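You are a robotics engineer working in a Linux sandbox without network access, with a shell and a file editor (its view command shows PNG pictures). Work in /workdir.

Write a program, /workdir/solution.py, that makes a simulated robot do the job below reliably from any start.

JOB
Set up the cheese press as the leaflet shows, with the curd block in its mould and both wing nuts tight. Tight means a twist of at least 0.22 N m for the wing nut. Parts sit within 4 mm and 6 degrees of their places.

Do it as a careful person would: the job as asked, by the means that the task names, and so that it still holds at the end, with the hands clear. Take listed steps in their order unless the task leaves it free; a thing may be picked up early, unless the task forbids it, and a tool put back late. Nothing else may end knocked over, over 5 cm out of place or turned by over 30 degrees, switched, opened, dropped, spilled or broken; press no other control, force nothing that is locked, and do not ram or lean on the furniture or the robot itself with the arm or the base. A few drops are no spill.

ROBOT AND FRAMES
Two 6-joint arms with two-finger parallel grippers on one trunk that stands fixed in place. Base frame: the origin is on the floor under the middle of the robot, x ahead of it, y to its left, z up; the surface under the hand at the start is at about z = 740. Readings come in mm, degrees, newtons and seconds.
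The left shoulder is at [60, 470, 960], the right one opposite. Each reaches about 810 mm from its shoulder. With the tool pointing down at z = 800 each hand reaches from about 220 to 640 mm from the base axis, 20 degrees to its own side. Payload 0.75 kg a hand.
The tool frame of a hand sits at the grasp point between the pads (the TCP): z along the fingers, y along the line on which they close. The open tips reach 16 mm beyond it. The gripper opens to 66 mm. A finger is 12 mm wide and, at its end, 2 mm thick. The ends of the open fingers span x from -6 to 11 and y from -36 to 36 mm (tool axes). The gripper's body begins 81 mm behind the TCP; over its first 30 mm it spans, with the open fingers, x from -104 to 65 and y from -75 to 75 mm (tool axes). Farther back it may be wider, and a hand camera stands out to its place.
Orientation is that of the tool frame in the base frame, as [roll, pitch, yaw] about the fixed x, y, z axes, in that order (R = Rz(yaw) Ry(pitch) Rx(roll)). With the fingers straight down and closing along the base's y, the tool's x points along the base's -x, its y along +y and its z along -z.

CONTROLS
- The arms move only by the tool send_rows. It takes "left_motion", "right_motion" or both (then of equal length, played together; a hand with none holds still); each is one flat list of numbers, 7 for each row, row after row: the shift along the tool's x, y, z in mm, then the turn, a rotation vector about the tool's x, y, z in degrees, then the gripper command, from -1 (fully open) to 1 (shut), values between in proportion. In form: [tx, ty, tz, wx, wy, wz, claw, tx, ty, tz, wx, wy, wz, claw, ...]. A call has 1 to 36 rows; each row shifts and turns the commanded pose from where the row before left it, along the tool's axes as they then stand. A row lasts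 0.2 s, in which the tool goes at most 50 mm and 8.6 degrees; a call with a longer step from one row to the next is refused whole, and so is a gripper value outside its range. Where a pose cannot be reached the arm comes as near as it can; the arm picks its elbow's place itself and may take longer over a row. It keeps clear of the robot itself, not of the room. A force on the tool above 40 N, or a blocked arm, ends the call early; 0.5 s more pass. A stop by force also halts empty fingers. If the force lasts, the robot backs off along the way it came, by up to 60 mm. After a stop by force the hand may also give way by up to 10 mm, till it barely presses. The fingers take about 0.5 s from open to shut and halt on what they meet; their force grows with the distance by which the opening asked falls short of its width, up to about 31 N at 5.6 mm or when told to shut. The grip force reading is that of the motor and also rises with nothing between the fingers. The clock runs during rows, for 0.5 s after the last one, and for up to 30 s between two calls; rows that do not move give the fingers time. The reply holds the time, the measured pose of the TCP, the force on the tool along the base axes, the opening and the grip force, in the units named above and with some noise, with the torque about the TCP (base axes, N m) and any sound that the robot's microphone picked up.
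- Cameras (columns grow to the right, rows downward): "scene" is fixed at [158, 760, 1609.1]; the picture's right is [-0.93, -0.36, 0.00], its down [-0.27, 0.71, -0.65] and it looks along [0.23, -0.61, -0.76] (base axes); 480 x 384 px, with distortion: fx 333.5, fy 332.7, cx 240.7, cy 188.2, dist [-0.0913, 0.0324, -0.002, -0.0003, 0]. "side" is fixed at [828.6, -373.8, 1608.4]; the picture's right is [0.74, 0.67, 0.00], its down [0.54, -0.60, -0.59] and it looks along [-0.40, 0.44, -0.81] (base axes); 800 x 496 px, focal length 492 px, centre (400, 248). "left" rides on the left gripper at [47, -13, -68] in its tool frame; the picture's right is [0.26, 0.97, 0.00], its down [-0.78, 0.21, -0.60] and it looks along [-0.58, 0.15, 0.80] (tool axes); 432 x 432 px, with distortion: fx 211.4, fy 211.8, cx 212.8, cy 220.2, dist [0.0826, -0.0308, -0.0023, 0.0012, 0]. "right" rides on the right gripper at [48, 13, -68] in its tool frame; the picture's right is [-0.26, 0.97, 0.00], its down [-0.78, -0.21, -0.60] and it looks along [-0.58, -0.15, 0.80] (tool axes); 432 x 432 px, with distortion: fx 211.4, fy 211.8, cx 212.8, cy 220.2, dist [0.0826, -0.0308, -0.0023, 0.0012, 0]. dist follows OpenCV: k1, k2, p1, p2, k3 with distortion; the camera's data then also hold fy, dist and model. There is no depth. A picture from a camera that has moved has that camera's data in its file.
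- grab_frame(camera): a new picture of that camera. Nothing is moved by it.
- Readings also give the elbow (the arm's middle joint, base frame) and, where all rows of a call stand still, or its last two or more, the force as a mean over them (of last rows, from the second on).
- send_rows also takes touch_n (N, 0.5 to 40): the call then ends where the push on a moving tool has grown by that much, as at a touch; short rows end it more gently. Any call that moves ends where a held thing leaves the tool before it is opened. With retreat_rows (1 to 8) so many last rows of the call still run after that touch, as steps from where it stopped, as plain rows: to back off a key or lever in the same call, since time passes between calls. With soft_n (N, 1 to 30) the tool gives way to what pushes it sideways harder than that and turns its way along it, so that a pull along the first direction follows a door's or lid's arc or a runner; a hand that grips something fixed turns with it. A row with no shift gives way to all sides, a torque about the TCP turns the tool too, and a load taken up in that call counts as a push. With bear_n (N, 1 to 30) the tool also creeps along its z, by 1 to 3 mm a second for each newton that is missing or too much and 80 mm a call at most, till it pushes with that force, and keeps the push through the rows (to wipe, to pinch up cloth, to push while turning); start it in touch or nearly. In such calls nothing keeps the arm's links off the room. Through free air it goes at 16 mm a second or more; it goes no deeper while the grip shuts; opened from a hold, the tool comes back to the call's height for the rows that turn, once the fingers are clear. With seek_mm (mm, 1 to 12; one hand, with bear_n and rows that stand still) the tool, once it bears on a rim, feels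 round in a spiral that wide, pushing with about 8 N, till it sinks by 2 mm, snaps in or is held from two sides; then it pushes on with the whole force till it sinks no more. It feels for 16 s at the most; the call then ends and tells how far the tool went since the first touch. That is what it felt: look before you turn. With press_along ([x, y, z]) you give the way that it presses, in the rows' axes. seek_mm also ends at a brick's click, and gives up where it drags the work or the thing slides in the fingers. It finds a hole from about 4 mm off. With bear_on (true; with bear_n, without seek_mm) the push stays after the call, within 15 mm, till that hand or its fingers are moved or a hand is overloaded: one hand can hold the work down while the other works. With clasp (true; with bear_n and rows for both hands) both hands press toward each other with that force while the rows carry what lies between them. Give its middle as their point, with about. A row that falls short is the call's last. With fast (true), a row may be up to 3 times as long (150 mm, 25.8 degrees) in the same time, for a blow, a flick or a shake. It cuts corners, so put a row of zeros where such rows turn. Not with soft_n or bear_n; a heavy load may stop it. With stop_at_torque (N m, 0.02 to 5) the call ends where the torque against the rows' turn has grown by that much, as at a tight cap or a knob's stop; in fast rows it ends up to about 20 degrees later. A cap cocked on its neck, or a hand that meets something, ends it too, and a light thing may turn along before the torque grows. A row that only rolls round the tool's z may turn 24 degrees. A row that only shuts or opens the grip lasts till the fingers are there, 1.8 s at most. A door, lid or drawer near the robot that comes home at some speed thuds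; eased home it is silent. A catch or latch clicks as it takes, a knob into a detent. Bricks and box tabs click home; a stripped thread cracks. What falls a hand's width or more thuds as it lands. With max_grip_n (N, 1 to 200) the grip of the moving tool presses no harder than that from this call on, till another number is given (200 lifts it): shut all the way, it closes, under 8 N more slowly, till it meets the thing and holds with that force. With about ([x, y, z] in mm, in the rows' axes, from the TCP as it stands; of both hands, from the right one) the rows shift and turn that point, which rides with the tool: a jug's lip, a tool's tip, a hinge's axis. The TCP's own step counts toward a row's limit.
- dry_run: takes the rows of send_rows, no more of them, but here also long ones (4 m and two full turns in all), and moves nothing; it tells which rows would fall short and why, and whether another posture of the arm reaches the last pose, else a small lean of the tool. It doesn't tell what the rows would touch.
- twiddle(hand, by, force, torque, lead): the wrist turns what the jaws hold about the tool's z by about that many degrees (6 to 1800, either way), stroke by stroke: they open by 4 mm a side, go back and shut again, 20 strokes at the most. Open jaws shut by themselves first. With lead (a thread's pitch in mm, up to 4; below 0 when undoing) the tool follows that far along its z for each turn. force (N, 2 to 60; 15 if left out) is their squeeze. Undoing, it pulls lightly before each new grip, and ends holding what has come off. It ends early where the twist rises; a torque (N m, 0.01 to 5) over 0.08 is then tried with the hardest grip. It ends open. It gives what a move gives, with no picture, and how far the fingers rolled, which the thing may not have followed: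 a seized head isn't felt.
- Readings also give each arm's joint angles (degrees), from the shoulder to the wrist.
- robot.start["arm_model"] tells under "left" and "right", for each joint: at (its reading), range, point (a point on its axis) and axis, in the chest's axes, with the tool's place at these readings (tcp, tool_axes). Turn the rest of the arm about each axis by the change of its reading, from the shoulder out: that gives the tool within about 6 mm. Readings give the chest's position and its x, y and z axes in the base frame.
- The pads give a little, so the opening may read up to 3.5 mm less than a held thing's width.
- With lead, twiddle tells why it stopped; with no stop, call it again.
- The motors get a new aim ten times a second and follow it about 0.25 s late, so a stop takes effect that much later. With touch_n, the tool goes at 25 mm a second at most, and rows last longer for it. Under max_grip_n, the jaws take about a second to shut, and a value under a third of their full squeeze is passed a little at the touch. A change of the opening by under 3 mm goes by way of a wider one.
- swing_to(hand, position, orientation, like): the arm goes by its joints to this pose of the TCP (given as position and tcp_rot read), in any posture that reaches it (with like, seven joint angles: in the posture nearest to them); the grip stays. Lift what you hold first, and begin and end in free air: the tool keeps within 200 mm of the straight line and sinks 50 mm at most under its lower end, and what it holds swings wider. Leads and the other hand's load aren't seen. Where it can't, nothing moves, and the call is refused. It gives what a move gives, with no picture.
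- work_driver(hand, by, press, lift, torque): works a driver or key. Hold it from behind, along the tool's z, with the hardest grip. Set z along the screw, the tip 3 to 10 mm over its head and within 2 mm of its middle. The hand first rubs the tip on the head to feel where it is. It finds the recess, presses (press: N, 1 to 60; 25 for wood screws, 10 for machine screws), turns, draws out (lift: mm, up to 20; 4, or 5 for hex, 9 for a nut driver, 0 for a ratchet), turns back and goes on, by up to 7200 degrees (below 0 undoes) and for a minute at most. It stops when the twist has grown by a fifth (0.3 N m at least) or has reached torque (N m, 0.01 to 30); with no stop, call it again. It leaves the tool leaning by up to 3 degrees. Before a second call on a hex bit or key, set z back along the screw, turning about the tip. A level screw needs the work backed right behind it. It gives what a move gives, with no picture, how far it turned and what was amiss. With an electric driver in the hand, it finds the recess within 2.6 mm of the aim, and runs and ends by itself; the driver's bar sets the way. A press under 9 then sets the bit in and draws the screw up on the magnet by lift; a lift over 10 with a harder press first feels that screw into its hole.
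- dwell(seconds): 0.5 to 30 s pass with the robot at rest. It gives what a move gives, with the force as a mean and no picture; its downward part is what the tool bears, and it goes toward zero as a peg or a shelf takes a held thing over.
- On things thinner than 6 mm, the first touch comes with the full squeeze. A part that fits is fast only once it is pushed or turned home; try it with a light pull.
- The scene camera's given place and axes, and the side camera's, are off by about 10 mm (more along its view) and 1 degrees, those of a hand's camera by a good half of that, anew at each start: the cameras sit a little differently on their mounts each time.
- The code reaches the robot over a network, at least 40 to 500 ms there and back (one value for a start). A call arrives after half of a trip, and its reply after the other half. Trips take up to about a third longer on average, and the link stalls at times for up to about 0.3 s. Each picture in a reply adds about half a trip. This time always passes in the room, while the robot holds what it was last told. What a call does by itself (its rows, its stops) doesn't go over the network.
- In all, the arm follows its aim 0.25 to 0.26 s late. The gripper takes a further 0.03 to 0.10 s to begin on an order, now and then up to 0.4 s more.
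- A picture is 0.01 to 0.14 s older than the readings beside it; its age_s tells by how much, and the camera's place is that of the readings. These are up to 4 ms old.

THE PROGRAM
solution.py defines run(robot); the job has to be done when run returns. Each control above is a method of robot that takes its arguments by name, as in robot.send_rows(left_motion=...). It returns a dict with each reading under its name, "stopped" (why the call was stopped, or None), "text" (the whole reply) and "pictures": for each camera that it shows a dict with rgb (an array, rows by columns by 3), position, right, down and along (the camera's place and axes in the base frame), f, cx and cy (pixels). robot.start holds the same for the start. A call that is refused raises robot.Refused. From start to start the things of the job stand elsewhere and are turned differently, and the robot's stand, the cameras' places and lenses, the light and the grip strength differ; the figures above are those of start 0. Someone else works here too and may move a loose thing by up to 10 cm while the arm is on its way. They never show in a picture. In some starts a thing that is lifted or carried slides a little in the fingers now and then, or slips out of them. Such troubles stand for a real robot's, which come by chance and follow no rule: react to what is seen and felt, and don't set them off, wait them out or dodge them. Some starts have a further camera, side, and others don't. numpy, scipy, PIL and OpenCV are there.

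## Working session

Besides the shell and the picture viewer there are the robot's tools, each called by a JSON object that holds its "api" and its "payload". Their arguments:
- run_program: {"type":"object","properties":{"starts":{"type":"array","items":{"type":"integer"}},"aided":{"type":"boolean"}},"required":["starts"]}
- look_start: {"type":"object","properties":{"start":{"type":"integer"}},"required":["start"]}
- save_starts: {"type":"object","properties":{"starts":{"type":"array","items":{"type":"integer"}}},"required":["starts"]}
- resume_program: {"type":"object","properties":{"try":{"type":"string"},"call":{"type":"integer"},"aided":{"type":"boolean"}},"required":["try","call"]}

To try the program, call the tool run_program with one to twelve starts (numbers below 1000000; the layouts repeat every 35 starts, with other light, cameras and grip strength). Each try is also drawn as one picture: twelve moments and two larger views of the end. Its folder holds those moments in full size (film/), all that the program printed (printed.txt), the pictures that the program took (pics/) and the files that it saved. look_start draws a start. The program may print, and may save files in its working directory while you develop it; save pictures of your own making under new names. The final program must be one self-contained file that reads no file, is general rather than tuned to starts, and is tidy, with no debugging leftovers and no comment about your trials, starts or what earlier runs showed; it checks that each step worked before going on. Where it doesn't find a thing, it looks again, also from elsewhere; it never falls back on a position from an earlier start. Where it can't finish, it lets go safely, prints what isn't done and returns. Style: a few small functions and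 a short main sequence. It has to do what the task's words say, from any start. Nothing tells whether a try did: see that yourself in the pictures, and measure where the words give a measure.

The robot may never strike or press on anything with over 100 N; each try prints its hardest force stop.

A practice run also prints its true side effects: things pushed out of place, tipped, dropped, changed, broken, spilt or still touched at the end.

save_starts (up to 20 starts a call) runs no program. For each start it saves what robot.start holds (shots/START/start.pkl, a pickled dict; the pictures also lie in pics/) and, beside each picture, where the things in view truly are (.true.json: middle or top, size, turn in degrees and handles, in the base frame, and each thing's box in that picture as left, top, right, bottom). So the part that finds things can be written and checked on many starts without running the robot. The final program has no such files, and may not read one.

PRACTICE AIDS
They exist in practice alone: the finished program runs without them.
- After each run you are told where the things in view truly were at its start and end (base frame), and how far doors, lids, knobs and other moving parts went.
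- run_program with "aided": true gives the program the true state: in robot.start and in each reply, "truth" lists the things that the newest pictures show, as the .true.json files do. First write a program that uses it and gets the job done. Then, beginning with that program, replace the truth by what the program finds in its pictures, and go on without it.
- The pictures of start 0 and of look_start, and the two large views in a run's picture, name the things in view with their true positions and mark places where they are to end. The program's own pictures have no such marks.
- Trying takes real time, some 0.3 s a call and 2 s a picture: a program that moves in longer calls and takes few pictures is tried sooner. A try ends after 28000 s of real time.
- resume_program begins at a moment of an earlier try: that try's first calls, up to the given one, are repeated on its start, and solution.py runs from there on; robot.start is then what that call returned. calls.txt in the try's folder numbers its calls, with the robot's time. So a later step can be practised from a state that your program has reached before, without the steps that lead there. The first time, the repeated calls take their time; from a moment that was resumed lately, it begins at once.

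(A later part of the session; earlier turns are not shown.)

```bash
cd /workdir; cat src/g_work.py
```

```text
# ---------------------------------------------------------------- the work

LOOKOUTS = ((290, 450, 15, 0), (300, 220, 0, -10), (280, 40, -10, 0), (420, 60, -45, 10), (460, 200, 0, 0), (480, 400, -15, -10))
LATTICE = [np.array((x, y * side)) for side in (-1, 1) for y in (90, 270, 450) for x in (660, 490, 320)]
COUNTS = {kind: 1 + (kind in ("sleeve", "nut")) for kind in COLOURS}
NEAR, HELD = (6, 6, 0.7, 0.7, 0.7, 5), (3, 0.4, 3, 0.7, 5, 0.7)
STANDING, KNOWN = (3, 3, 2, 0.5, 0.5, 1.5), (0.4, 0.4, 0.4, 0.15, 0.15, 0.25)
SEATED, THREADED = (3, 3, 3, 2, 2, 2), (2, 2, 2, 0.3, 0.3, 40)
PITCH, TIGHT, FORK, PAD, IDLE = 1.25, 0.36, 26, 3.5, 52


class Bench:
    def __init__(self, robot):
        self.robot, self.parts = robot, []
        self.arms = [Arm(robot, side) for side in ("left", "right")]
        self.busy = self.arms[0]

    def use(self, arm):
        if arm is not self.busy:
            self.busy.park()
        self.busy = arm
        return arm

    def nearer(self, spot):
        return min(self.arms, key=lambda arm: norm(arm.shoulder[:2] - spot))

    def loose(self, *kinds):
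        return [part for part in self.parts if part.kind in kinds and part.seat is None]

    @property
    def base(self):
        return self.loose("base")[0]

    def is_stationed(self, tolerance):
        return min(norm(ends - rods(STATION), axis=1).max() for ends in permutations(rods(self.base.pose))) < tolerance

    def place(self, part, pose):
        """Notes where a part is; what is seated goes with the base."""
        part.pose = min((pose @ yaw for yaw in symmetries(part.kind)), key=lambda pose: norm(pose - part.pose))
        for other in self.parts:
            if other.seat is not None:
                other.pose = self.base.pose @ other.seat

    # ------------------------------------------------------------ looking

    def peer(self, spot, swing=0):
        """A picture of a spot on the table, from cruising height."""
        arm = self.use(self.nearer(spot))
        bearing, distance = arm.bearing(spot), norm(spot - arm.shoulder[:2])
        radius = np.clip(distance - 90, 260, 520)
        lean = np.clip((distance - radius - 90) / 6, -25, 15)
        arm.travel(arm.above(flat(*arm.shoulder[:2], bearing - swing / 4) @ shift(radius) @ turn("z", swing) @ downward(lean)))
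        return arm.look()

    def refit(self, view, part, spread=NEAR):
        """Corrects a part's pose by a picture. False if it does not show where it should."""
        spread = np.maximum(spread, {"curd": (0, 0, 4, 6, 6, 0), "nut": (0, 0, 0, 0, 0, 20)}.get(part.kind, 0))
        found = search(view, part.kind, part.pose, spread, solids(self.parts, part))
        if found.quality < 0.22 or found.share < 0.08:
            return False
        self.place(part, found.pose)
        return True

    def confirm(self, arm, part, spread=NEAR):
        """A close look before the hand goes down. A part that does not show from here is sought from above, and then trusted."""
        planned, part.doubtful = part.spot, True
        seen = self.refit(arm.look(), part, spread) or norm(planned - part.missed) < 5
        if not seen or norm(part.spot - planned) > 12:
            part.missed = planned
            raise Mishap(f"the {part.kind} is not where it was")

    def relocate(self, part):
        """Looks for a part where it was believed to be, then round about, then all over the table."""
        views = [self.peer(part.spot)]
        if self.refit(views[0], part, LEVEL):
            return
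        known = [other for other in self.parts if other is not part and (other.seat is None or part.kind != "base")]
        for spot, swing in [(part.spot, 40), (part.spot, -40)] + [(spot, swing) for swing in (0, 35) for spot in LATTICE]:
            views.append(self.peer(spot, swing))
            for found in find(views[-2:], part.kind, known):
                return self.place(part, found.pose)
        raise Stuck(f"the {part.kind} cannot be found")

    def inspect(self, arm, part):
        """Measures how the part lies in the hand, where it may have slid or swung, and returns the picture."""
        view, believed, spin = arm.look(), arm.pose @ inv(part.hold), 20 * (part.kind == "nut")
        pads, slides = arm.pose @ shift(3, 0, 8), np.arange(-6, part.shape.corners[:, 2].max() / 2.5 + 3, 3)
        starts = [shift(z=-slide) @ pads @ turn("y", swing) @ inv(pads) @ believed @ turn("z", yaw)
                  for slide, swing, yaw in product(slides, (0, 7, -7, 15, -15), {0, spin, -spin})]
        around = [(other.shape, other.pose) for other in self.parts if other.kind == "mould" and other.seat is not None]
        found = max((view.fit(part.shape, start, np.add(HELD, (0, 0, 0, 0, 0, spin / 2)), around) for start in starts),
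                    key=lambda found: found.quality + view.agreement(part.kind, found.pose, around) / 2
                    - norm(untwist(inv(believed) @ found.pose)[:5]) / 200)
        part.pose, part.hold = found.pose, inv(found.pose) @ arm.pose
        if found.quality < 0.3 or norm(untwist(inv(believed) @ found.pose)[3:5]) > 12:
            raise Mishap(f"the {part.kind} has shifted in the fingers")
        return view

    # ------------------------------------------------------------ handling

    def pick(self, part, way):
        """Takes a part as planned, after a close look."""
        arm, part.pose = self.use(way.arm), way.source
        arm.opening = way.opening
        arm.travel(way.source @ way.approach @ BACK)
        self.confirm(arm, part)
        tool = part.pose @ way.approach
        if arm.slack(tool) < 0:
            part.doubtful = False
            raise Mishap(f"the {part.kind} is too far for this grip")
        arm.move(tool @ shift(z=-27))
        arm.trim(tool @ shift(z=-27), 1.5)
        arm.move(tool @ shift(z=-8), 6)
        if arm.sink(tool) > 4.5:
            raise Mishap(f"the fingers do not get round the {part.kind}")
        arm.ease()
        if abs(arm.force[2]) < 5:
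            arm.trim(tool, 2)
        hold = way.hold @ shift(*(inv(tool) @ arm.pose)[:3, 3] * (1, 0, 1))
        arm.grip(0, max_grip_n=12 if part.kind == "curd" else 200)
        width = min(way.width, FITS[part.kind].width)
        if not max(width - 3.5, 1.5) < arm.width < way.width + 3:
            arm.grip(way.opening)
            raise Mishap(f"the {part.kind} was not caught")
        part.hold, arm.least_width = hold, max(width - 5, 1.5)
        arm.lift(30, 12)

    def carry(self, arm, part, goal):
        """Takes the tool to the goal low over the table, and higher where something is in the way."""
        others = solids(self.parts, part) + [PLATFORM]

        def clear(tool):
            pose = tool @ inv(part.hold)
            return (apply(pose, part.shape.corners)[:, 2].min() > TABLE + 25 and gap(hand(loosened(part.kind)), tool, others) > 16
                    and min(gap(part.shape, shift(z=-slide) @ pose, others) for slide in (0, 22)) > 16)

        change = arm.solve(goal) - arm.joints
        path = [arm.true_pose(arm.joints + k * change) for k in np.linspace(0, 1, 2 + int(max(abs(change) / (3, 5, 5, 8, 8, 8))))]
        heights = [next((z for z in np.arange(tool[2, 3], CRUISE, 12) if clear(arm.above(tool, z))), CRUISE) for tool in path]
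        path = [arm.above(tool, max(heights[max(i - 1, 0):i + 3])) for i, tool in enumerate(path)]
        arm.follow(line(arm.pose, path[0], 25) + path[1:] + line(path[-1], goal, 25))

    def let_go(self, arm, part):
        part.pose, part.hold, arm.least_width = arm.pose @ inv(part.hold), None, -math.inf
        arm.ease()
        arm.grip(min(arm.width + 11, OPEN), max_grip_n=200)
        arm.lift(55)

    def put_down(self, arm, part, goal):
        self.carry(arm, part, shift(z=30) @ goal @ part.hold)
        arm.sink(shift(z=-3) @ goal @ part.hold)
        self.let_go(arm, part)
        part.pose = flat(*part.spot, heading(part.pose[:, 0]))
        part.doubtful = not self.refit(arm.look(), part)

    def recover(self):
        """After a mishap: sets down what the hand still holds, and looks for whatever may have moved."""
        arm = self.busy
        for part in self.parts:
            if part.hold is not None and arm.least_width > -math.inf:
                arm.lift(40)
                held = Carry(0, arm, hold=shift(z=max(-tip_height(part.hold), 0)) @ part.hold, opening=loosened(part.kind))
                way = plan_landing([held], part, held, solids(self.parts, part), [])
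                if not way:
                    raise Stuck(f"there is no room for the {part.kind}")
                self.put_down(arm, part, way.goal)
            elif part.hold is not None:
                fallen = arm.pose @ inv(part.hold)
                part.pose, part.hold = flat(*fallen[:2, 3], heading(fallen[:, 0])), None
                arm.grip(OPEN, max_grip_n=200)
        for part in self.parts:
            if part.doubtful:
                self.relocate(part)
                part.doubtful = False

    def insert(self, arm, part, seat):
        """Lowers the held part to its seat on the base. Where it does not go in, tries again a little to the side."""
        fit = FITS[part.kind]
        rise = fit.entry - fit.seat

        def tool(z, aside=(0, 0)):
            pose = shift(*aside, z) @ self.base.pose @ seat @ part.hold
            if arm.slack(pose) < -3:
                raise Mishap(f"the {part.kind} cannot reach its seat in this grip")
            return pose

        def has_gone_in(depth):
            self.inspect(arm, part)
            error = untwist(inv(self.base.pose @ seat) @ part.pose)
            return error[2] < depth + 6 and norm(error[3:5]) < 5

        self.carry(arm, part, tool(rise + 40))
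        self.base.doubtful, seen = True, self.refit(self.inspect(arm, part), self.base, KNOWN)
        for attempt in range(6):
            aside = apply(turn("z", 137 * attempt), (0.7 * attempt ** 0.5, 0, 0))[:2]
            arm.follow([tool(rise + 16)])
            if not (seen := self.refit(self.inspect(arm, part), self.base, KNOWN) or seen):
                raise Mishap("the base is not where it was")
            arm.settle(tool(rise + 4, aside))
            depth = rise + 9 - tip_height(part.hold) if part.kind == "curd" else fit.drop - 1
            home = tool(depth, aside)
            if self.start_thread(arm, part, home) if part.kind == "nut" else arm.wriggle(home) and has_gone_in(depth):
                self.base.doubtful = False
                return
            arm.move(arm.above(arm.pose, tool(rise + 16)[2, 3] + 6), 6, free=False)
        raise Mishap(f"the {part.kind} does not go in")

    def is_seated(self, view, part, seat):
        self.refit(view, self.base, STANDING)
        goal, enclosed = self.base.pose @ seat, part.kind in ("curd", "block")
        found = sight(view, part.kind, goal, LEVEL if enclosed else SEATED, solids(self.parts, part))
        error = untwist(inv(goal) @ found.pose)
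        return found.quality > 0.42 - 0.15 * enclosed and norm(error[:2]) < 5 and (enclosed or abs(error[2]) < 4.5)

    def start_thread(self, arm, nut, home):
        """Sets the nut on the rod's end and turns it under light pressure. True if it then holds against a pull."""
        arm.sink(home)
        start, nut.turned, nut.bears = upright(arm.pose @ inv(nut.hold)), 165 - arm.joints[5], False
        arm.follow([start @ turn("z", 1400 * k) @ shift(2.2 * math.sin(math.pi * min(1.5 * k, 1)), 0, -4 - k)
                    @ turn("z", -(1400 + nut.turned) * k) @ nut.hold for k in np.linspace(0, 1, 45)[1:]], free=False)
        level = arm.pose
        for pull in range(2, 17, 2):
            arm.move(shift(z=pull) @ level, free=False)
            rise = arm.pose[2, 3] - level[2, 3]
            if rise > 6 or arm.force[2] < -7 and rise < pull - 2:
                break
        held = rise < 6 or arm.force[2] < -9
        if held:
            arm.move(shift(z=-1) @ level, free=False)
        return held

    def straddle(self, arm, nut, offset=0.0):
        """Sets the half-open fingers to both sides of the hub, between the wings, with a stroke of the wrist ahead."""
        def stance():
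            pose = flat(*nut.spot, heading(nut.pose[:, 0]), self.base.pose[2, 3] + ROD_TOP + 9)
            return min((pose @ yaw @ downward() @ shift(-offset) for yaw in symmetries("nut")), key=lambda tool: abs(arm.solve(tool)[5] + 80))

        self.use(arm).grip(OPEN)
        if norm((stance() - arm.pose)[:3, 3]) > 10:
            arm.travel(shift(z=35) @ stance())
            self.sight_nut(arm.look(), nut)
            arm.settle(stance(), 1)
        arm.roll(arm.solve(stance())[5] - arm.goal[5], pace=22)
        if offset:
            arm.follow([stance()], free=False)
        arm.grip(FORK)
        if arm.width > FORK + 3:
            arm.grip(OPEN)
            arm.lift(35)
            raise Mishap("the fingers have met the nut's wings")

    def sight_nut(self, view, nut):
        found = search(view, "nut", nut.pose, THREADED, solids(self.parts, nut))
        if found.quality < 0.18:
            nut.seat, nut.doubtful = None, True
            raise Mishap("the nut is not on its rod")
        nut.pose = upright(found.pose)
        nut.seat = inv(self.base.pose) @ nut.pose

    def advance(self, nut, angle):
        """Notes how far the nut went with a stroke of that angle, the first part of which is idle."""
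        angle = max(angle - IDLE, 0)
        nut.pose = nut.pose @ shift(z=-PITCH * angle / 360) @ turn("z", -angle)
        nut.seat, nut.turned = inv(self.base.pose) @ nut.pose, nut.turned + angle

    def tow(self, tow):
        """Pinches a rod and draws the base along."""
        arm, base = self.use(tow.arm), self.base
        arm.opening = 40
        arm.travel(shift(z=85) @ tow.tools[0])
        self.confirm(arm, base)
        slip = min(rods(base.pose) - rods(tow.track[0])[0], key=norm)
        tools = [shift(*slip * k) @ tool for k, tool in zip(np.linspace(1, 0, len(tow.tools)), tow.tools)]
        arm.settle(tools[0], 1.5)
        arm.grip(0)
        lead = np.zeros(3)
        for tool in tools[1:] + tools[-1:] * 2:
            if not 4 < arm.width < 11 or arm.slack(shift(*lead) @ tool) < 0 or not arm.follow([shift(*lead) @ tool], free=False):
                break
            lead += 0.6 * (tool[:3, 3] - arm.pose[:3, 3])
            lead *= min(1, 70 / (norm(lead) + 1e-9))
        arm.ease()
        self.place(base, tow.track[np.argmin([norm(tool[:3, 3] - arm.pose[:3, 3]) for tool in tools])])
        arm.grip(40)
        arm.lift(85)

    def draw_near(self, part):
        """Hooks a far part with the shut fingers and slides it toward the arm."""
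        plan = plan_pull(self.arms, part, solids(self.parts, part))
        if not plan:
            raise Stuck(f"the {part.kind} is out of reach")
        _, arm, start, end = plan
        self.use(arm).opening = OPEN
        arm.travel(arm.above(start, start[2, 3] + 100))
        self.confirm(arm, part)
        arm.grip(0)
        arm.move(shift(z=30) @ start)
        level = shift(z=max(arm.sink(start) - 4, 0))
        arm.follow(line(level @ start, level @ end, 8), free=False)
        part.pose = shift(*(end - start)[:2, 3] * 0.6) @ part.pose
        arm.lift(50)
        arm.grip(OPEN)

    def move_aside(self, part, side=1, taboo=()):
        """Sets a part down in a free place from where it can be seated. False if no hand can take it."""
        taker = plan_taker(self.arms, part, self.base.pose if self.is_stationed(25) else STATION, side)
        way = plan_shift(self.arms, part, taker, solids(self.parts, part), [(SHAPES["base"], STATION), *taboo])
        if way:
            self.pick(part, way)
            self.put_down(way.arm, part, way.goal)
        return bool(way)

    def make_accessible(self, part, side):
        """Moves the part to a handier place, or a neighbour out of the way of the fingers, or draws the part nearer."""
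        neighbours = [other for other in self.loose(*FITS) if other is not part and gap(part.shape, part.pose, solids([other])) < 45]
        crowded = next(pickups(self.arms, part, solids(set(self.parts) - {part, *neighbours})), None)
        if not (self.move_aside(part, side) or crowded and any(map(self.move_aside, neighbours))):
            self.draw_near(part)

    # ------------------------------------------------------------ steps, each true once it is done

    def survey(self):
        """Finds the parts, and with their help the arms' joint offsets."""
        views = []
        self.arms[1].park()
        for arm, (x, y, yaw, lean) in product(self.arms, LOOKOUTS):
            self.use(arm).travel(flat(x, y * arm.sign, yaw * arm.sign, CRUISE + 5) @ downward(lean))
            views.append(arm.look())
        for kinds, spread in ((("leaflet", "base", "bar", "mould", "board", "grid", "block"), ROUGH), (COUNTS, LEVEL)):
            self.parts = []
            for kind in kinds:
                self.parts += find(views, kind, self.parts, COUNTS[kind], spread)
            calibrate(self.arms, self.parts)
            for view in views:
                view.pose = view.arm.true_pose(view.joints) @ view.arm.mount
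        for kind in ("base", "bar", "mould", "block", "curd", "sleeve", "nut"):
            while len(self.loose(kind)) < COUNTS[kind]:
                self.parts.append(Part(kind, flat(560, 300 if kind in ("mould", "curd") else -300, 0)))
                self.relocate(self.parts[-1])
        return True

    def uncover_grid(self):
        """Takes the curd off the grid, where it may lie and even hide it."""
        curd = self.loose("curd")[0]
        if not self.loose("grid"):
            self.parts.append(Part("grid", flat(*curd.spot, heading(curd.pose[:, 0]))))
        grid = self.loose("grid")[0]
        if gap(curd.shape, curd.pose, solids([grid])) > 4:
            return True
        if not self.move_aside(curd):
            self.draw_near(curd)
        grid.doubtful = True

    def fetch_base(self):
        """Brings the base to where the hands can stand upright over both rods."""
        if self.is_stationed(13):
            return True
        tow, track, blocking = plan_tows(self.arms, self.base, [part for part in self.parts if part is not self.base and part.seat is None])
        if not any(self.move_aside(part, taboo=track) for part in blocking):
            self.tow(tow)
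            for part in blocking:
                part.doubtful = True

    def seated(self, kind, side=0):
        return next((part for part in self.parts if part.kind == kind and part.seat is not None
                     and side * (part.spot - self.base.spot)[1] >= 0), None)

    def install(self, kind, side=0):
        if self.seated(kind, side):
            return True
        if not self.is_stationed(25) and not self.fetch_base():
            return False
        seat = seat_on(self.base.pose, kind, side)
        ways = [(plan_seating(self.arms, part, seat, solids(self.parts, part)), part) for part in self.loose(kind)]
        way, part = min(ways, key=lambda pair: (pair[1].pose[2, 3] < TABLE + 25, pair[0].cost if pair[0] else 100 + norm(pair[1].spot - seat[:2, 3])))
        if not way:
            return self.make_accessible(part, side)
        arm, seat = way.arm, inv(self.base.pose) @ way.goal
        self.use(arm).opening = OPEN
        arm.travel(shift(z=FITS[kind].entry - FITS[kind].seat + 40) @ way.goal @ way.hold)
        self.confirm(arm, self.base, STANDING)
        self.base.doubtful = False
        self.pick(part, way)
        self.insert(arm, part, seat)
        if kind == "nut":
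            seat, part.arm = inv(self.base.pose) @ upright(arm.pose @ inv(part.hold)), arm
        self.let_go(arm, part)
        if kind == "nut" or self.is_seated(arm.look(), part, seat):
            part.seat, part.pose, part.doubtful = seat, self.base.pose @ seat, False

    def run_down(self, side, angle=math.inf):
        """Spins a nut on by its wings until it has made that angle or begins to bear."""
        if not self.install("nut", side):
            return False
        nut = self.seated("nut", side)
        while nut.turned < angle and not nut.bears:
            if nut.turned > 3600:
                nut.seat, nut.doubtful = None, True
                raise Mishap("the nut turns without going down")
            self.straddle(nut.arm, nut)
            self.advance(nut, nut.arm.roll(165 - nut.arm.joints[5], pace=16 if nut.turned < 1600 else 5, stop_at_torque=0.13))
            nut.bears = bool(nut.arm.stopped) and nut.turned > 1400
        nut.arm.grip(OPEN)
        return True

    def tighten(self, side):
        """Pushes both wings round in small steps until the twist is well above the mark."""
        if not self.run_down(side):
            return False
        nut = self.seated("nut", side)
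        arm = nut.arm
        self.straddle(arm, nut, PAD)
        start, wrist, angle = arm.true_pose(arm.goal) @ shift(PAD), arm.joints[5], 25
        while arm.joints[5] < 160 and arm.torque[2] < TIGHT:
            angle += 3 if angle > IDLE - 15 else 6
            arm.follow([start @ turn("z", angle) @ shift(-PAD)], free=False)
        tight = arm.torque[2] >= TIGHT and angle > IDLE - 25
        self.advance(nut, arm.joints[5] - wrist)
        arm.roll(-15)
        arm.grip(OPEN)
        arm.lift(40)
        return tight

    def persist(self, step, *arguments):
        for _ in range(16):
            try:
                self.recover()
                if step(*arguments):
                    return
            except Mishap as mishap:
                print(f"Trying again: {mishap}.")
        raise Stuck("it went wrong too often")

    def withdraw(self):
        """Sets down what is held and takes the hands clear."""
        for part in self.parts:
            part.doubtful = False
        for action in (self.recover, lambda: self.busy.grip(OPEN, max_grip_n=200), self.busy.park):
            with suppress(Exception):
                action()


def run(robot):
    bench = Bench(robot)
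    steps = [("find the parts", bench.survey), ("uncover the grid", bench.uncover_grid), ("place the base", bench.fetch_base)]
    steps += [(f"fit the {kind}", bench.install, kind) for kind in ("grid", "mould", "curd", "block", "bar")]
    steps += [("fit the right sleeve", bench.install, "sleeve", -1), ("fit the left sleeve", bench.install, "sleeve", 1),
              ("screw on the right nut", bench.run_down, -1, 1900), ("screw on the left nut", bench.run_down, 1),
              ("tighten the left nut", bench.tighten, 1), ("tighten the right nut", bench.tighten, -1),
              ("check the left nut", bench.tighten, 1), ("check the right nut", bench.tighten, -1)]
    try:
        while steps:
            bench.persist(*steps[0][1:])
            steps.pop(0)
        print("The press is set up.")
    except Exception as reason:
        print(f"Gave up: {reason}. Not done: {', '.join(step[0] for step in steps)}.")
    finally:
        bench.withdraw()
```

```bash
cd /workdir; cat dev/x_common.py dev/build.sh dev/mm.sh dev/mock1.py dev/ed.py dev/errs.py dev/vm.py dev/dv.py
```

```text
# ---- dev helpers
import sys,pickle,os,time,functools,traceback
np.set_printoptions(suppress=True,linewidth=200,precision=1)
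def desc(T): return '(%.0f,%.0f,%.0f|%.0f t%.0f)'%(*T[:3,3],heading(T[:,0]),np.degrees(np.arccos(min(1,abs(T[2,2])))))
def vec(v): return '['+' '.join('%.1f'%x for x in v)+']'
_log=open('trace.txt','w',buffering=1); _d=[0]; _calls=[0]; _pics=[]
def log(*a): print('%4d'%_calls[0],' '*_d[0],*a,file=_log)
def fmt(x):
    if isinstance(x,Part): return x.kind+desc(x.pose)
    if isinstance(x,Arm): return x.side[0].upper()
    if isinstance(x,Carry): return f'{x.arm.side[0].upper()}{np.degrees(np.arccos(min(1,-x.hold[2,2]))):.0f} c{x.cost:.1f} ->'+desc(x.goal)
    if isinstance(x,Tow): return f'{x.arm.side[0].upper()} c{x.cost:.1f} ->'+desc(x.track[-1])
    if isinstance(x,np.ndarray): return desc(x) if x.shape==(4,4) else vec(x)
    if isinstance(x,(View,list,tuple,dict)): return ''
    return getattr(x,'__name__',None) or str(x)
def traced(cls,name,quiet=False):
    f=getattr(cls,name)
    @functools.wraps(f)
    def g(self,*a,**k):
        if name=='persist': save(self,'state_%d.pkl'%_calls[0])
        log(name,*[fmt(x) for x in a if not quiet]); _d[0]+=1
        try: r=f(self,*a,**k)
        except Exception as e:
            if not hasattr(e,'seen'): e.seen=1; log('!!',type(e).__name__,str(e)[:150],'' if isinstance(e,(Mishap,Stuck)) else traceback.format_exc())
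            raise
        finally: _d[0]-=1
        if r is False: log(name,'FAILED')
        if name=='relocate': log(' at',fmt(a[0]),[(t['centre'],t['yaw'],t['tilt']) for k,t in _pics[-1].truth if k==a[0].kind])
        if name=='survey': log(*[fmt(p) for p in self.parts],*[vec(a.offset) for a in self.arms])
        return r
    setattr(cls,name,g)
for n in ('persist','survey','relocate','pick','tow','draw_near','withdraw','stand_up'):
    if hasattr(Bench,n): traced(Bench,n)
for n in ('put_down','insert','start_thread','straddle','tighten'): traced(Bench,n,True)
def _wrap(cls,name,after):
    f=getattr(cls,name)
    def g(self,*a,**k):
        r=f(self,*a,**k); after(self,r,*a,**k); return r
    setattr(cls,name,g)
def _read(self,r,reply):
    if reply is not self.robot.start: _calls[0]+=1
    self.reply=reply
    if 'sound' in reply and reply['sound'] or 'icrophone' in reply['text']: log('SOUND',reply.get('sound'),reply['text'][-200:])
    if reply['stopped']: log('STOP',self.side,reply['stopped'][:110])
_wrap(Arm,'read',_read)
_KIND={'press base':'base','drain grid':'grid','cheese mould':'mould','curd block':'curd','press block':'block','cross bar':'bar','spacer sleeve':'sleeve','wing nut':'nut','curd board':'board','leaflet':'leaflet'}
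_MID=dict(base=87.5,grid=6,mould=25,curd=20,block=20,bar=9,sleeve=10,nut=12,board=6,leaflet=130)
class _Spy:
    def __init__(s,r): s.r=r; s.reply={}
    def grab_frame(s,**k): s.reply=s.r.grab_frame(**k); return s.reply
_look0=Arm.look
def _look(self):
    r=self.robot; self.robot=s=_Spy(r)
    try: v=_look0(self)
    finally: self.robot=r
    _calls[0]+=1; v.n=_calls[0]; v.items=[]; v.truth=[(_KIND.get(t['name']),t) for t in s.reply.get('truth',[])]; _pics.append(v); return v
Arm.look=_look
def true_rel(view,kind,pose,base):
    T=[t for k,t in view.truth if k==kind]; B=[t for k,t in view.truth if k=='base']
    if not T or not B: return ''
    mid=apply(pose,(0,0,_MID[kind])); t=min(T,key=lambda t:norm(t['centre']-mid)); b=B[0]
    yaw=min((b['yaw']+d for d in(0,180)),key=lambda y:abs((y-heading(base[:,0])+180)%360-180))
    tr=apply(inv(flat(*b['centre'][:2],yaw)),t['centre']); be=apply(inv(base),mid)
    return 'true'+vec(tr-(0,0,_MID[kind]))+' y%d t%d'%((t['yaw']-yaw+90)%180-90,t['tilt'])+' err'+vec(be-tr)
def spy(name,label):
    f=getattr(Bench,name)
    def g(self,view,part,*a,**k):
        p=part.pose; q=[]; global sight; s0=sight
        def s1(*a,**k): r=s0(*a,**k); q.append((a[1],r)); return r
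        sight=s1
        try: r=f(self,view,part,*a,**k)
        finally:
            sight=s0; b=max((s for k,s in q if k==part.kind),key=lambda s:s.quality)
            if name=='is_seated': p=self.base.pose@a[0]
            H=[h for h in self.parts if h.hold is not None]
            x=true_rel(view,part.kind,b.pose,self.base.pose) if name=='is_seated' else true_rel(view,H[0].kind,H[0].pose,self.base.pose) if H and part.kind=='base' else ''
            log(label,part.kind,vec(untwist(inv(p)@b.pose)),'q%.2f sh%.2f'%(b.quality,b.share),x); view.items.append((part.kind,b.pose))
        if r is not None and not r: log('MISS',[(t['centre'],t['yaw'],t['tilt']) for k,t in view.truth if k==part.kind])
        return r
    setattr(Bench,name,g)
spy('refit','see'); spy('is_seated','CHECK'); spy('sight_nut','NUT')
_inspect=Bench.inspect
def inspect(self,arm,part):
    h=part.hold; q=[]; f0=View.fit
    def f1(*a,**k): r=f0(*a,**k); q.append(r); return r
    View.fit=f1
    try: return _inspect(self,arm,part)
    finally:
        View.fit=f0; log('held',vec(untwist(h@inv(part.hold))),'w',arm.width,'q%.2f'%max([s.quality for s in q if s.pose is part.pose]+[0]),true_rel(_pics[-1],part.kind,part.pose,self.base.pose)); _pics[-1].items.append((part.kind,part.pose))
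Bench.inspect=inspect
def F(a): return vec(a.reply[a.side+'_wrist_force'])
def _trim(self,r,pose,tolerance):
    if tolerance<.55 or norm((self.pose-pose)[:2,3])>tolerance: log('trimmed',vec(self.pose[:3,3]-pose[:3,3]))
_wrap(Arm,'trim',_trim)
_wrap(Arm,'sink',lambda self,r,pose: log('sunk',vec(self.pose[:3,3]-pose[:3,3]),'F',F(self)))
def st(a): return 'j6 %.1f '%a.joints[5]+vec(a.pose[:3,3])+' F'+F(a)+' M%.2f lag %.1f w%.1f'%(a.torque[2],(a.aim-a.joints)[5],a.width)
_wrap(Bench,'advance',lambda self,r,nut,*b,**k: log('roll %.0f'%nut.turned,st(nut.arm)))
def _fol(self,r,poses,free=True,**k):
    f=sys._getframe(2).f_code.co_name; g=sys._getframe(3).f_code.co_name
    if f in('tighten','wriggle','start_thread') or g=='start_thread' and f=='move': log(' ',f[:5],st(self))
_wrap(Arm,'follow',_fol)
def dump():
    pickle.dump([dict(n=v.n,rgb=v.rgb,f=v.focal[0],fy=v.focal[1],cx=v.centre[0],cy=v.centre[1],dist=v.dist,pose=v.pose,blind=v.blind>.1,items=v.items,truth=v.truth,side=v.arm.side,joints=v.joints) for v in _pics if hasattr(v,'rgb')],open('views.pkl','wb'))
def save(b,name):
    pickle.dump(([{k:v for k,v in vars(a).items() if k not in('robot','reply')} for a in b.arms],[{k:(b.arms.index(v) if k=='arm' else v) for k,v in vars(p).items() if k not in('shape','sightings')} for p in b.parts],b.arms.index(b.busy)),open(name,'wb'))
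def restore(robot,name):
    A,P,i=pickle.load(open(name,'rb')); b=Bench.__new__(Bench); b.robot=robot; b.arms=[]; b.parts=[]
    for d in A: a=Arm.__new__(Arm); vars(a).update(d); a.robot=robot; a.read(robot.start); b.arms.append(a)
    for d in P:
        q=Part(d['kind'],d['pose']); vars(q).update(d); b.parts.append(q)
        if 'arm' in d: q.arm=b.arms[d['arm']]
    b.busy=b.arms[i]; return b
_run=run
def run(robot):
    try: _run(robot)
    finally: log('cpu %.0f'%time.process_time()); dump()
#!/bin/bash
# build.sh [extra files...] -> solution.py
cd /workdir; cat src/a_geometry.py src/b_shapes.py src/c_view.py src/d_arm.py src/e_scene.py src/f_plan.py src/g_work.py "$@" > solution.py; python3 -c "import ast;ast.parse(open('solution.py').read())"
#!/bin/bash
# mm.sh starts... : mock on two cores, compact output
cd /workdir; a=(); b=(); i=0; for s in "$@"; do if ((i++%2)); then b+=($s); else a+=($s); fi; done
timeout 570 python3 dev/mock1.py ${a[@]} > /tmp/m0.txt 2>&1 & : > /tmp/m1.txt; [ -n "$b" ] && timeout 570 python3 dev/mock1.py ${b[@]} > /tmp/m1.txt 2>&1; wait
cat /tmp/m0.txt /tmp/m1.txt | uniq | sed 's/The press is set up./ok/; s/Not done.*//; s/Trying again/T/' | paste -sd' ' | sed 's/} /}\n/g; s/\.0//g' | tr -s ' ' | sort -n | cut -c1-170
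# ideal-robot smoke test of the whole logic on true layouts: mock1.py 0 1 2
import sys,os; os.environ['OMP_NUM_THREADS']='1'; sys.path.insert(0,'/workdir/dev')
from truth import truth as _T
os.makedirs('/tmp/mock%s'%sys.argv[1],exist_ok=True); os.chdir('/tmp/mock%s'%sys.argv[1])
exec(open('/workdir/solution.py').read().split('# ---- dev helpers')[0])
NAMES={'cheese mould':'mould','cross bar':'bar','curd block':'curd','curd board':'board','drain grid':'grid','press base':'base','press block':'block','spacer sleeve':'sleeve','wing nut':'nut'}
FRICTION*=0; find_mount=lambda p,n,w:n; calibrate=lambda *a:None
class V:
    def agreement(s,*a): return 1
    def fit(s,shape,start,spread,*a): return Sighting(min((W.held[0].pose@y for y in symmetries(W.held[0].kind)),key=lambda x:norm(x-start)),1,1,None)
def look(a): v=V(); v.arm,v.joints=a,a.joints; return v
Arm.look=look; View=V
def sight(view,kind,pose,spread,others,prior=None):
    t=min((p for p in W.parts if p.kind==kind),key=lambda p:norm(p.pose[:3,3]-pose[:3,3]))
    return Sighting(min((t.pose@y for y in symmetries(kind)),key=lambda x:norm(x-pose)),float(norm(t.pose[:3,3]-pose[:3,3])<15),1,None)
def find(views,kind,known,count=1,spread=None):
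    return [Part(kind,p.pose) for p in W.parts if p.kind==kind and not any(k.kind==kind and norm(k.spot-p.spot)<10 for k in known)][:count]
exec('# ---- dev helpers'+open('/workdir/dev/x_common.py').read().split('# ---- dev helpers')[1])
class World:
    class Refused(Exception): pass
    def __init__(s,n):
        s.start=pickle.load(open(f'/workdir/shots/{n}/start.pkl','rb')); s.r={k:v for k,v in s.start.items() if k not in('pictures',)}
        s.parts=[Part(NAMES[t['name']],flat(*t['centre'][:2],t['yaw']+90*(t['name']=='curd board'),t['centre'][2]-20 if t['name']=='curd block' else TABLE)) for t in _T(n) if t['name'] in NAMES]
        s.base=[p for p in s.parts if p.kind=='base'][0]; s.A={h:Arm(s,h) for h in('left','right')}; s.cmd={h:a.pose for h,a in s.A.items()}; s.held=None; s.rows=0; s.hits={}
    def send_rows(s,left_motion=None,right_motion=None,**k):
        h='left' if left_motion else 'right'; R=np.reshape(left_motion or right_motion,(-1,7)); assert len(R)<=36; a=s.A[h]; r=s.r=dict(s.r,stopped=None); s.rows+=len(R)+2.5; M=0.03; Fz=0
        for row in R:
            assert norm(row[:3])<=50 and abs(row[6])<=1 and norm(row[3:6])<=(24 if not row[:5].any() else 8.6),row
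            old=s.cmd[h]; T=s.cmd[h]=old@twist(row[:6]); op=(1-row[6])*33; w=op; pad=apply(T,(3,0,8)); dyaw=(heading(old[:,1])-heading(T[:,1])+180)%360-180
            if a.slack(T)<-6: s.hits['limit '+vec(a.solve(T)//10*10)]=_calls[0]
            if op<1 and not s.held and r[h+'_grip_width']>1:
                for p in s.parts:
                    if p.kind!='board' and p.shape.distances(apply(inv(p.pose)@T,[(3,y,z) for y in range(-30,31,2) for z in(4,8,12)])).min()<0: s.held=(p,inv(T)@p.pose,h)
            if s.held and s.held[2]==h:
                p,rel,_=s.held; w=8 if p is s.base else FITS[p.kind].width-1 if p.kind!='nut' or abs(rel[:3,3]@rel[:3,0])<12 else 4
                if op>1:
                    s.held=None; w=op
                    if p is not s.base and not hasattr(p,'turned'): p.pose=flat(*p.spot,heading(p.pose[:,0]),TABLE+(FITS[p.kind].seat if norm(p.spot-s.base.spot)<(92 if p.kind in('nut','sleeve') else 5) and p.pose[2,3]>770 else 0))
                elif p is s.base:
                    rear=max(rods(p.pose),key=lambda x:norm(x-pad[:2])); spot=pad[:2]; rear=spot+(rear-spot)*176/norm(rear-spot); p.pose=flat(*(spot+rear)/2,heading(spot-rear))
                elif hasattr(p,'turned'):
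                    p.turned+=dyaw; p.pose=p.pose@shift(z=-dyaw*PITCH/360)@turn('z',-dyaw); T=T.copy(); z=T[2,3]; T[:3,3]=(p.pose@inv(rel))[:3,3]; Fz=2*(T[2,3]-z); M+=max(p.turned-2000,0)*.01
                    if M>k.get('stop_at_torque',9): r['stopped']='torque'; s.cmd[h]=T; break
                else:
                    p.pose=T@rel
                    if p.kind=='nut' and 905<p.pose[2,3]<912 and min(norm(rods(s.base.pose)-p.spot,axis=1))<2: p.turned=0
                    g=min((gap(p.shape,p.pose,solids([o])),o.kind) for o in s.parts if o is not p)
                    if g[0]<-2 and not(norm(p.spot-s.base.spot)<6 or min(norm(rods(s.base.pose)-p.spot,axis=1))<6): s.hits[p.kind+' hits '+g[1]]=_calls[0]
            elif 20<op<30 and (N:=[p for p in s.parts if hasattr(p,'turned') and norm(p.pose[:3,3]-pad)<15]):
                p=N[0]; rel=(heading(p.pose[:,0])-heading(T[:,0])+90)%180-90
                if rel>52: p.turned+=rel-52; p.pose=p.pose@shift(z=-(rel-52)*PITCH/360)@turn('z',52-rel)
                M=.03+max(p.turned-2000,0)*.01*(rel>50)
                if M>k.get('stop_at_torque',9): r['stopped']='torque'; break
                continue
            elif op<1 and T[2,3]<775:
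                p=min((p for p in s.parts if p.kind in FITS),key=lambda p:gap(hand(0),T,solids([p]))); p.pose=shift(*(T-old)[:2,3])@p.pose
            if T[2,3]<960 and op>1 or s.held:
                g=min((gap(hand(round(w)),T,solids([o])),o.kind) for o in s.parts if not s.held or o is not s.held[0])
                if g[0]<-2: s.hits['hand hits '+g[1]]=_calls[0]
        r.update({h+'_position':T[:3,3],h+'_tcp_rot':Rotation.from_matrix(T[:3,:3]).as_euler('xyz',degrees=True),h+'_grip_width':w,h+'_wrist_torque':[0,0,M],h+'_wrist_force':[0,0,Fz]}); return r
for n in sys.argv[1:]:
    W=World(n); _calls[0]=0; _log=open(f'/tmp/mock_{n}.txt','w',buffering=1); t=time.time(); print(n,end=' '); _run(W)
    tr=open(f'/tmp/mock_{n}.txt').read(); print('   calls',_calls[0],'sim %.0f cpu %.0f'%(W.rows*.2,time.time()-t),'picks',tr.count(' pick '),'tows',tr.count(' tow '),'pulls',tr.count(' draw_near '),W.hits,flush=True)
def sub(p,*pairs):
    p=p if '/' in p else '/workdir/src/'+p.replace('.py','')+'.py'; s=open(p).read()
    for a,b in zip(pairs[::2],pairs[1::2]):
        assert a in s,(p,a); s=s.replace(a,b)
    open(p,'w').write(s)
def func(p,name,new):
    """replace a whole function/method (by name) with new text"""
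    import re
    p=p if '/' in p else '/workdir/src/'+p.replace('.py','')+'.py'; s=open(p).read()
    m=re.search(r'^( *)(?:@[^\n]*\n *)*def '+name+r'\(',s,re.M); assert m,name
    d=s.index('def '+name+'(',m.start()); ind=len(m.group(1))
    e=re.compile(r'\n+(?= {0,%d}\S)'%ind).search(s,d); end=e.start() if e else len(s.rstrip('\n'))
    open(p,'w').write(s[:m.start()]+new.strip('\n')+s[end:])
import sys,glob,re
for f in sorted(sum((glob.glob(f'runs/{r}*/trace.txt') for r in sys.argv[1:]),[])):
    print(f.split('/')[1]); row=None
    for l in open(f):
        if m:=re.search(r'pick (\w+)\(.*?\) (\w+)',l): name=m[1][:5]+' '+m[2]
        if ' insert' in l:
            if row: print(' ',*row)
            row=[name]
        if row and (m:=re.search(r'(held|see base|CHECK).* (true.*) err\[(.*)\]',l)):
            row.append(m[1][0]+'['+' '.join('%.0f'%float(x) for x in m[3].split()).replace('-0','0')+']'+(' '+m[2] if m[1]=='CHECK' else ''))
        if row and 'wrigg' in l: row.append('w')
        if row and '!!' in l: row.append('!!')
    print(' ',*row)
# vm.py run:n run:n ... [-z] [-m] : overlays (and masks) of traced pictures from several runs -> view/a.png
import sys; sys.path.insert(0,'dev')
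from dv import *
ims=[]; opt=[a for a in sys.argv[1:] if a[0]=='-']; cache={}
for a in sys.argv[1:]:
    if a[0]=='-': continue
    r,n=a.split(':')
    if r not in cache: cache[r]={d['n']:d for d in pickle.load(open(f'runs/{r.split("_")[0]}_start{r.split("_")[1]}/views.pkl','rb'))}
    for k in n.split(','):
        d=cache[r][int(k)]; v=View(d); v.pose=d['pose']; v.blind=d['blind'].astype(np.float32)
        if '-m' in opt:
            m=v.mask(d['items'][0][0])>0; v.rgb=v.rgb.copy(); v.rgb[m]=(v.rgb[m]*.5+(0,0,127)).astype(np.uint8)
        ims.append(draw(v,[(SHAPES[k],p,(0,255,0) if i==0 else (255,0,255)) for i,(k,p) in enumerate(d['items']) if '-n' not in opt],size=320 if '-s' in opt else 432,zoom='-z' in opt,label=a.split(':')[0]+':'+k,blind=False))
mosaic(ims,min(len(ims),4 if len(ims)!=6 else 3))
import pickle,glob,sys,time,json
import numpy as np
np.set_printoptions(suppress=True,linewidth=200,precision=2)
def load(*names,g=None):
    for n in names: exec(compile(open(f'/workdir/src/{n}.py').read(),n,'exec'),g)
load('a_geometry','b_shapes','c_view',g=globals())
def mosaic(ims,n,f='/workdir/view/a.png'):
    ims=list(ims)
    while len(ims)%n: ims.append(ims[0]*0)
    cv2.imwrite(f,np.vstack([np.hstack(ims[i:i+n]) for i in range(0,len(ims),n)]))
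def draw(v,items,size=432,zoom=False,label='',blind=True):
    P=[(v.outline(s,T)[1],c) for s,T,c in items]; c=np.array([215.5,215.5]); r=216
    if zoom and sum(len(p) for p,_ in P):
        uv=np.vstack([p for p,_ in P]); c=(uv.min(0)+uv.max(0))/2; r=np.ptp(uv,axis=0).max()/2+10
    s=size/2/r; M=np.array([[-s,0,size/2+s*c[0]],[0,-s,size/2+s*c[1]]])
    im=v.rgb[...,::-1].copy()
    if blind: im[...,2]=np.clip(im[...,2]+40*v.blind,0,255)
    im=cv2.warpAffine(im,M,(size,size),flags=cv2.INTER_CUBIC if s>=1 else cv2.INTER_AREA)
    for p,col in P:
        for u in p: cv2.circle(im,tuple(((M@np.r_[u,1])*8).round().astype(int).tolist()),5,col,-1,cv2.LINE_AA,3)
    cv2.putText(im,label,(3,size-6),0,.45,(0,0,255),1,cv2.LINE_AA)
    return im
def toolpose(r,h): return frame(r[h+'_position'],Rotation.from_euler('xyz',r[h+'_tcp_rot'],degrees=True).as_matrix())
def truth(s):
    T=[]
    for f in glob.glob(f'/workdir/shots/{s%35}/pics/*.true.json'):
        for t in json.load(open(f))['things']:
            if not any(u['name']==t['name'] and u['centre']==t['centre'] for u in T): T.append(t)
    K={'press base':'base','drain grid':'grid','cheese mould':'mould','curd block':'curd','press block':'block','cross bar':'bar','spacer sleeve':'sleeve','wing nut':'nut','curd board':'board','leaflet':'leaflet'}
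    return [(K[t['name']],t) for t in T]
```

```bash
cd /workdir; cat dev/x_t.py; ls runs | tail -20; cat runs/028*/printed.txt | head -60; cat runs/027*/printed.txt | head -40; cat runs/026*/printed.txt | head -40
```

```text
def _run(robot):
    b=restore(robot,'/workdir/runs/025_start14/state_240.pkl'); a=b.arms[0]
    def res(t): print(t,'joints',vec(a.joints),'aim-joints',vec(a.aim-a.joints),'mm',vec((a.forward(a.aim)-a.forward(a.joints))[:3,3]),a.stopped,[l[:200] for l in a.reply['text'].split('\n') if 'reach' in l])
    def raw(T):
        rows=[[*untwist(inv(p)@q).round(6).tolist(),-1] for p,q in zip([a.cmd]+line(a.cmd,T),line(a.cmd,T))]
        a.read(robot.send_rows(left_motion=sum(rows,[]))); a.cmd=T
        print('  raw',vec((T-a.forward(a.joints))[:3,3]),'span %.1f'%norm(T[:3,3]-200*T[:3,2]-a.shoulder),'bend %.1f'%a.joints[2],[l[:200] for l in a.reply['text'].split('\n') if 'reach' in l])
    def swing(q):
        T=a.forward(q); r=robot.swing_to(hand='left',position=T[:3,3].tolist(),orientation=Rotation.from_matrix(T[:3,:3]).as_euler('xyz',degrees=True).tolist(),like=a.reply['left_joint angles'])
        a.read(r); a.aim=a.goal=q; res('swing t=%.1f'%r['t'])
    print(a.links); res('start')
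    P=flat(400,300,0,990)@downward(); Q=flat(330,100,90,990)@downward()
    a.send([a.solve(a.above(a.pose,960)),a.solve(P)]); res('P'); a.send([a.solve(Q)]); res('Q')
    swing(a.aim); a.send([a.solve(P)]); res('P'); a.send([a.solve(Q)]); res('Q')
    a.cmd=a.forward(a.aim); S=flat(*a.shoulder[:2],-50,990)
    for r in (530,545,552,558,564,585,545,500): raw(S@shift(r)@downward())
    swing(a.joints); a.send([a.solve(P)]); res('P')
    for i in range(2):
        a.roll(100*(1-2*i),pace=16,stop_at_torque=0.02); res('stop'); a.roll(3); res('roll'); a.send([a.solve(Q)]); res('Q'); a.send([a.solve(P)]); res('P')
022_start32
022_start6
022_start8
022_start9
023_start1
023_start10
023_start11
023_start2
023_start3
023_start5
024_start3
025_start10
025_start12
025_start14
025_start15
025_start2
025_start5
026_start14
027_start14
028_start14
[305.9 300.  199.8]
start joints [-63.0 -13.8 2.0 2.3 102.0 -8.1] aim-joints [-0.1 -5.9 12.5 0.0 -6.8 -0.1] mm [-2.5 2.5 -4.1] None []
P joints [-27.0 -73.0 85.5 0.9 79.2 -25.8] aim-joints [-0.1 -0.6 0.7 0.6 -0.9 -0.4] mm [0.4 1.2 0.6] None []
Q joints [-54.4 -58.8 64.9 1.1 84.8 -143.3] aim-joints [-0.0 0.2 -0.0 0.4 -0.1 -0.2] mm [1.5 0.2 -1.1] None []
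swing t=460.1 joints [-54.4 -58.4 65.2 1.5 84.5 -143.4] aim-joints [0.0 -0.2 -0.3 0.0 0.1 -0.0] mm [0.5 -0.5 2.8] None []
P joints [-27.5 -72.3 86.4 1.6 78.4 -26.8] aim-joints [0.4 -1.3 -0.2 -0.1 -0.0 0.7] mm [1.7 1.9 9.4] None []
Q joints [-54.3 -58.7 66.5 1.5 84.0 -143.1] aim-joints [-0.1 0.1 -1.6 0.0 0.6 -0.4] mm [2.0 -4.1 7.0] None []
  raw [2.0 -1.4 7.8] span 577.8 bend 35.9 []
  raw [2.0 -1.4 7.6] span 591.6 bend 26.0 []
  raw [1.9 -1.3 8.0] span 598.0 bend 19.8 []
  raw [1.3 -0.8 8.0] span 603.6 bend 10.9 []
  raw [3.5 -3.4 7.7] span 609.1 bend 3.3 ['left hand out of reach, approached as far as the arm can: row 1 (row 1: the arm is stretched; short by 4.0 mm and 0.0 degrees)']
  raw [17.0 -19.4 7.8] span 628.6 bend 3.5 ['left hand out of reach, approached as far as the arm can: row 1 (row 1: the arm is stretched; short by 21.0 mm and 0.0 degrees)']
  raw [16.7 -19.5 19.4] span 591.6 bend 40.2 []
  raw [15.7 -18.9 14.5] span 550.4 bend 58.4 []
swing t=481.4 joints [-50.0 -52.6 58.6 0.1 86.6 -0.0] aim-joints [-0.0 -0.3 -0.2 -0.0 0.1 -0.0] mm [0.2 -0.5 3.3] None []
P joints [-27.4 -71.9 85.8 1.5 78.8 -26.3] aim-joints [0.3 -1.7 0.4 0.0 -0.5 0.1] mm [-0.0 2.2 9.2] None []
stop joints [-27.1 -72.2 86.3 1.5 78.4 73.4] aim-joints [0.0 -1.4 -0.2 0.0 -0.0 0.4] mm [0.4 0.1 9.9] None []
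roll joints [-27.1 -72.2 86.3 1.5 78.4 76.5] aim-joints [0.1 -1.4 -0.2 -0.0 -0.0 0.3] mm [0.5 0.1 9.8] None []
Q joints [-54.2 -58.3 65.8 1.5 84.4 -142.9] aim-joints [-0.2 -0.3 -0.9 0.0 0.2 -0.6] mm [0.7 -2.9 7.0] None []
P joints [-27.3 -72.1 86.1 1.4 78.5 -26.5] aim-joints [0.3 -1.5 0.1 0.1 -0.2 0.4] mm [0.7 1.9 9.7] None []
stop joints [-27.2 -72.2 86.3 1.5 78.4 -125.9] aim-joints [0.1 -1.4 -0.2 -0.0 -0.0 -0.2] mm [0.5 0.2 10.1] None []
roll joints [-27.1 -72.2 86.3 1.4 78.5 -123.4] aim-joints [0.1 -1.4 -0.1 0.0 -0.1 0.2] mm [0.6 0.3 10.0] None []
Q joints [-54.4 -58.4 66.0 1.4 84.3 -143.6] aim-joints [0.0 -0.2 -1.1 0.1 0.3 0.1] mm [2.2 -2.4 7.4] None []
P joints [-27.1 -72.2 86.4 1.5 78.5 -26.6] aim-joints [-0.0 -1.4 -0.2 -0.0 -0.1 0.4] mm [0.7 -0.6 10.1] None []
DRY every row is in reach
7 rows None t: 456.4|left joints allow a turn about the tool's z of: [180.0, -160.0]
DRY every row is in reach
23 rows None t: 459.1|left hand out of reach, approached as far as the arm can: row 3 (row 3: the arm is stretched; short by 7.0 mm and 0.0 degrees)|left joints allow a turn about the tool's z of: [180.0, -160.0]
the arm was held up [-62.6 -25.1 6.2 1.8 107.8 -8.6] [-62.6 -25.1 6.2 1.8 107.8 -8.6]
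DRY every row is in reach
7 rows None t: 456.5|left joints allow a turn about the tool's z of: [180.0, -160.0] ['stopped', 'text', 't', "left joints allow a turn about the tool's z of", 'chest position', 'chest axes', 'truth', 'pictures']
Traceback (most recent call last):
  File "solution.py", line 1471, in run
    try: _run(robot)
         ~~~~^^^^^^^
  File "solution.py", line 1483, in _run
    try: b.install('curd')
         ~~~~~~~~~^^^^^^^^
  File "solution.py", line 1277, in install
    self.confirm(arm, self.base, STANDING)
    ~~~~~~~~~~~~^^^^^^^^^^^^^^^^^^^^^^^^^^
  File "solution.py", line 963, in confirm
    seen = self.refit(arm.look(), part, spread) or norm(planned - part.missed) < 5
                      ~~~~~~~~^^
  File "solution.py", line 1410, in _look
    try: v=_look0(self)
           ~~~~~~^^^^^^
  File "solution.py", line 592, in look
    picture = self.robot.grab_frame(camera=self.side)["pictures"][self.side]
              ~~~~~~~~~~~~~~~~~~~~~^^^^^^^^^^^^^^^^^^
  File "solution.py", line 1406, in grab_frame
    def grab_frame(s,**k): s.reply=s.r.grab_frame(**k); return s.reply
                                   ~~~~~~~~~~~~~~^^^^^
TypeError: Robot.__getattr__.<locals>.call() takes 0 positional arguments but 1 was given
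```

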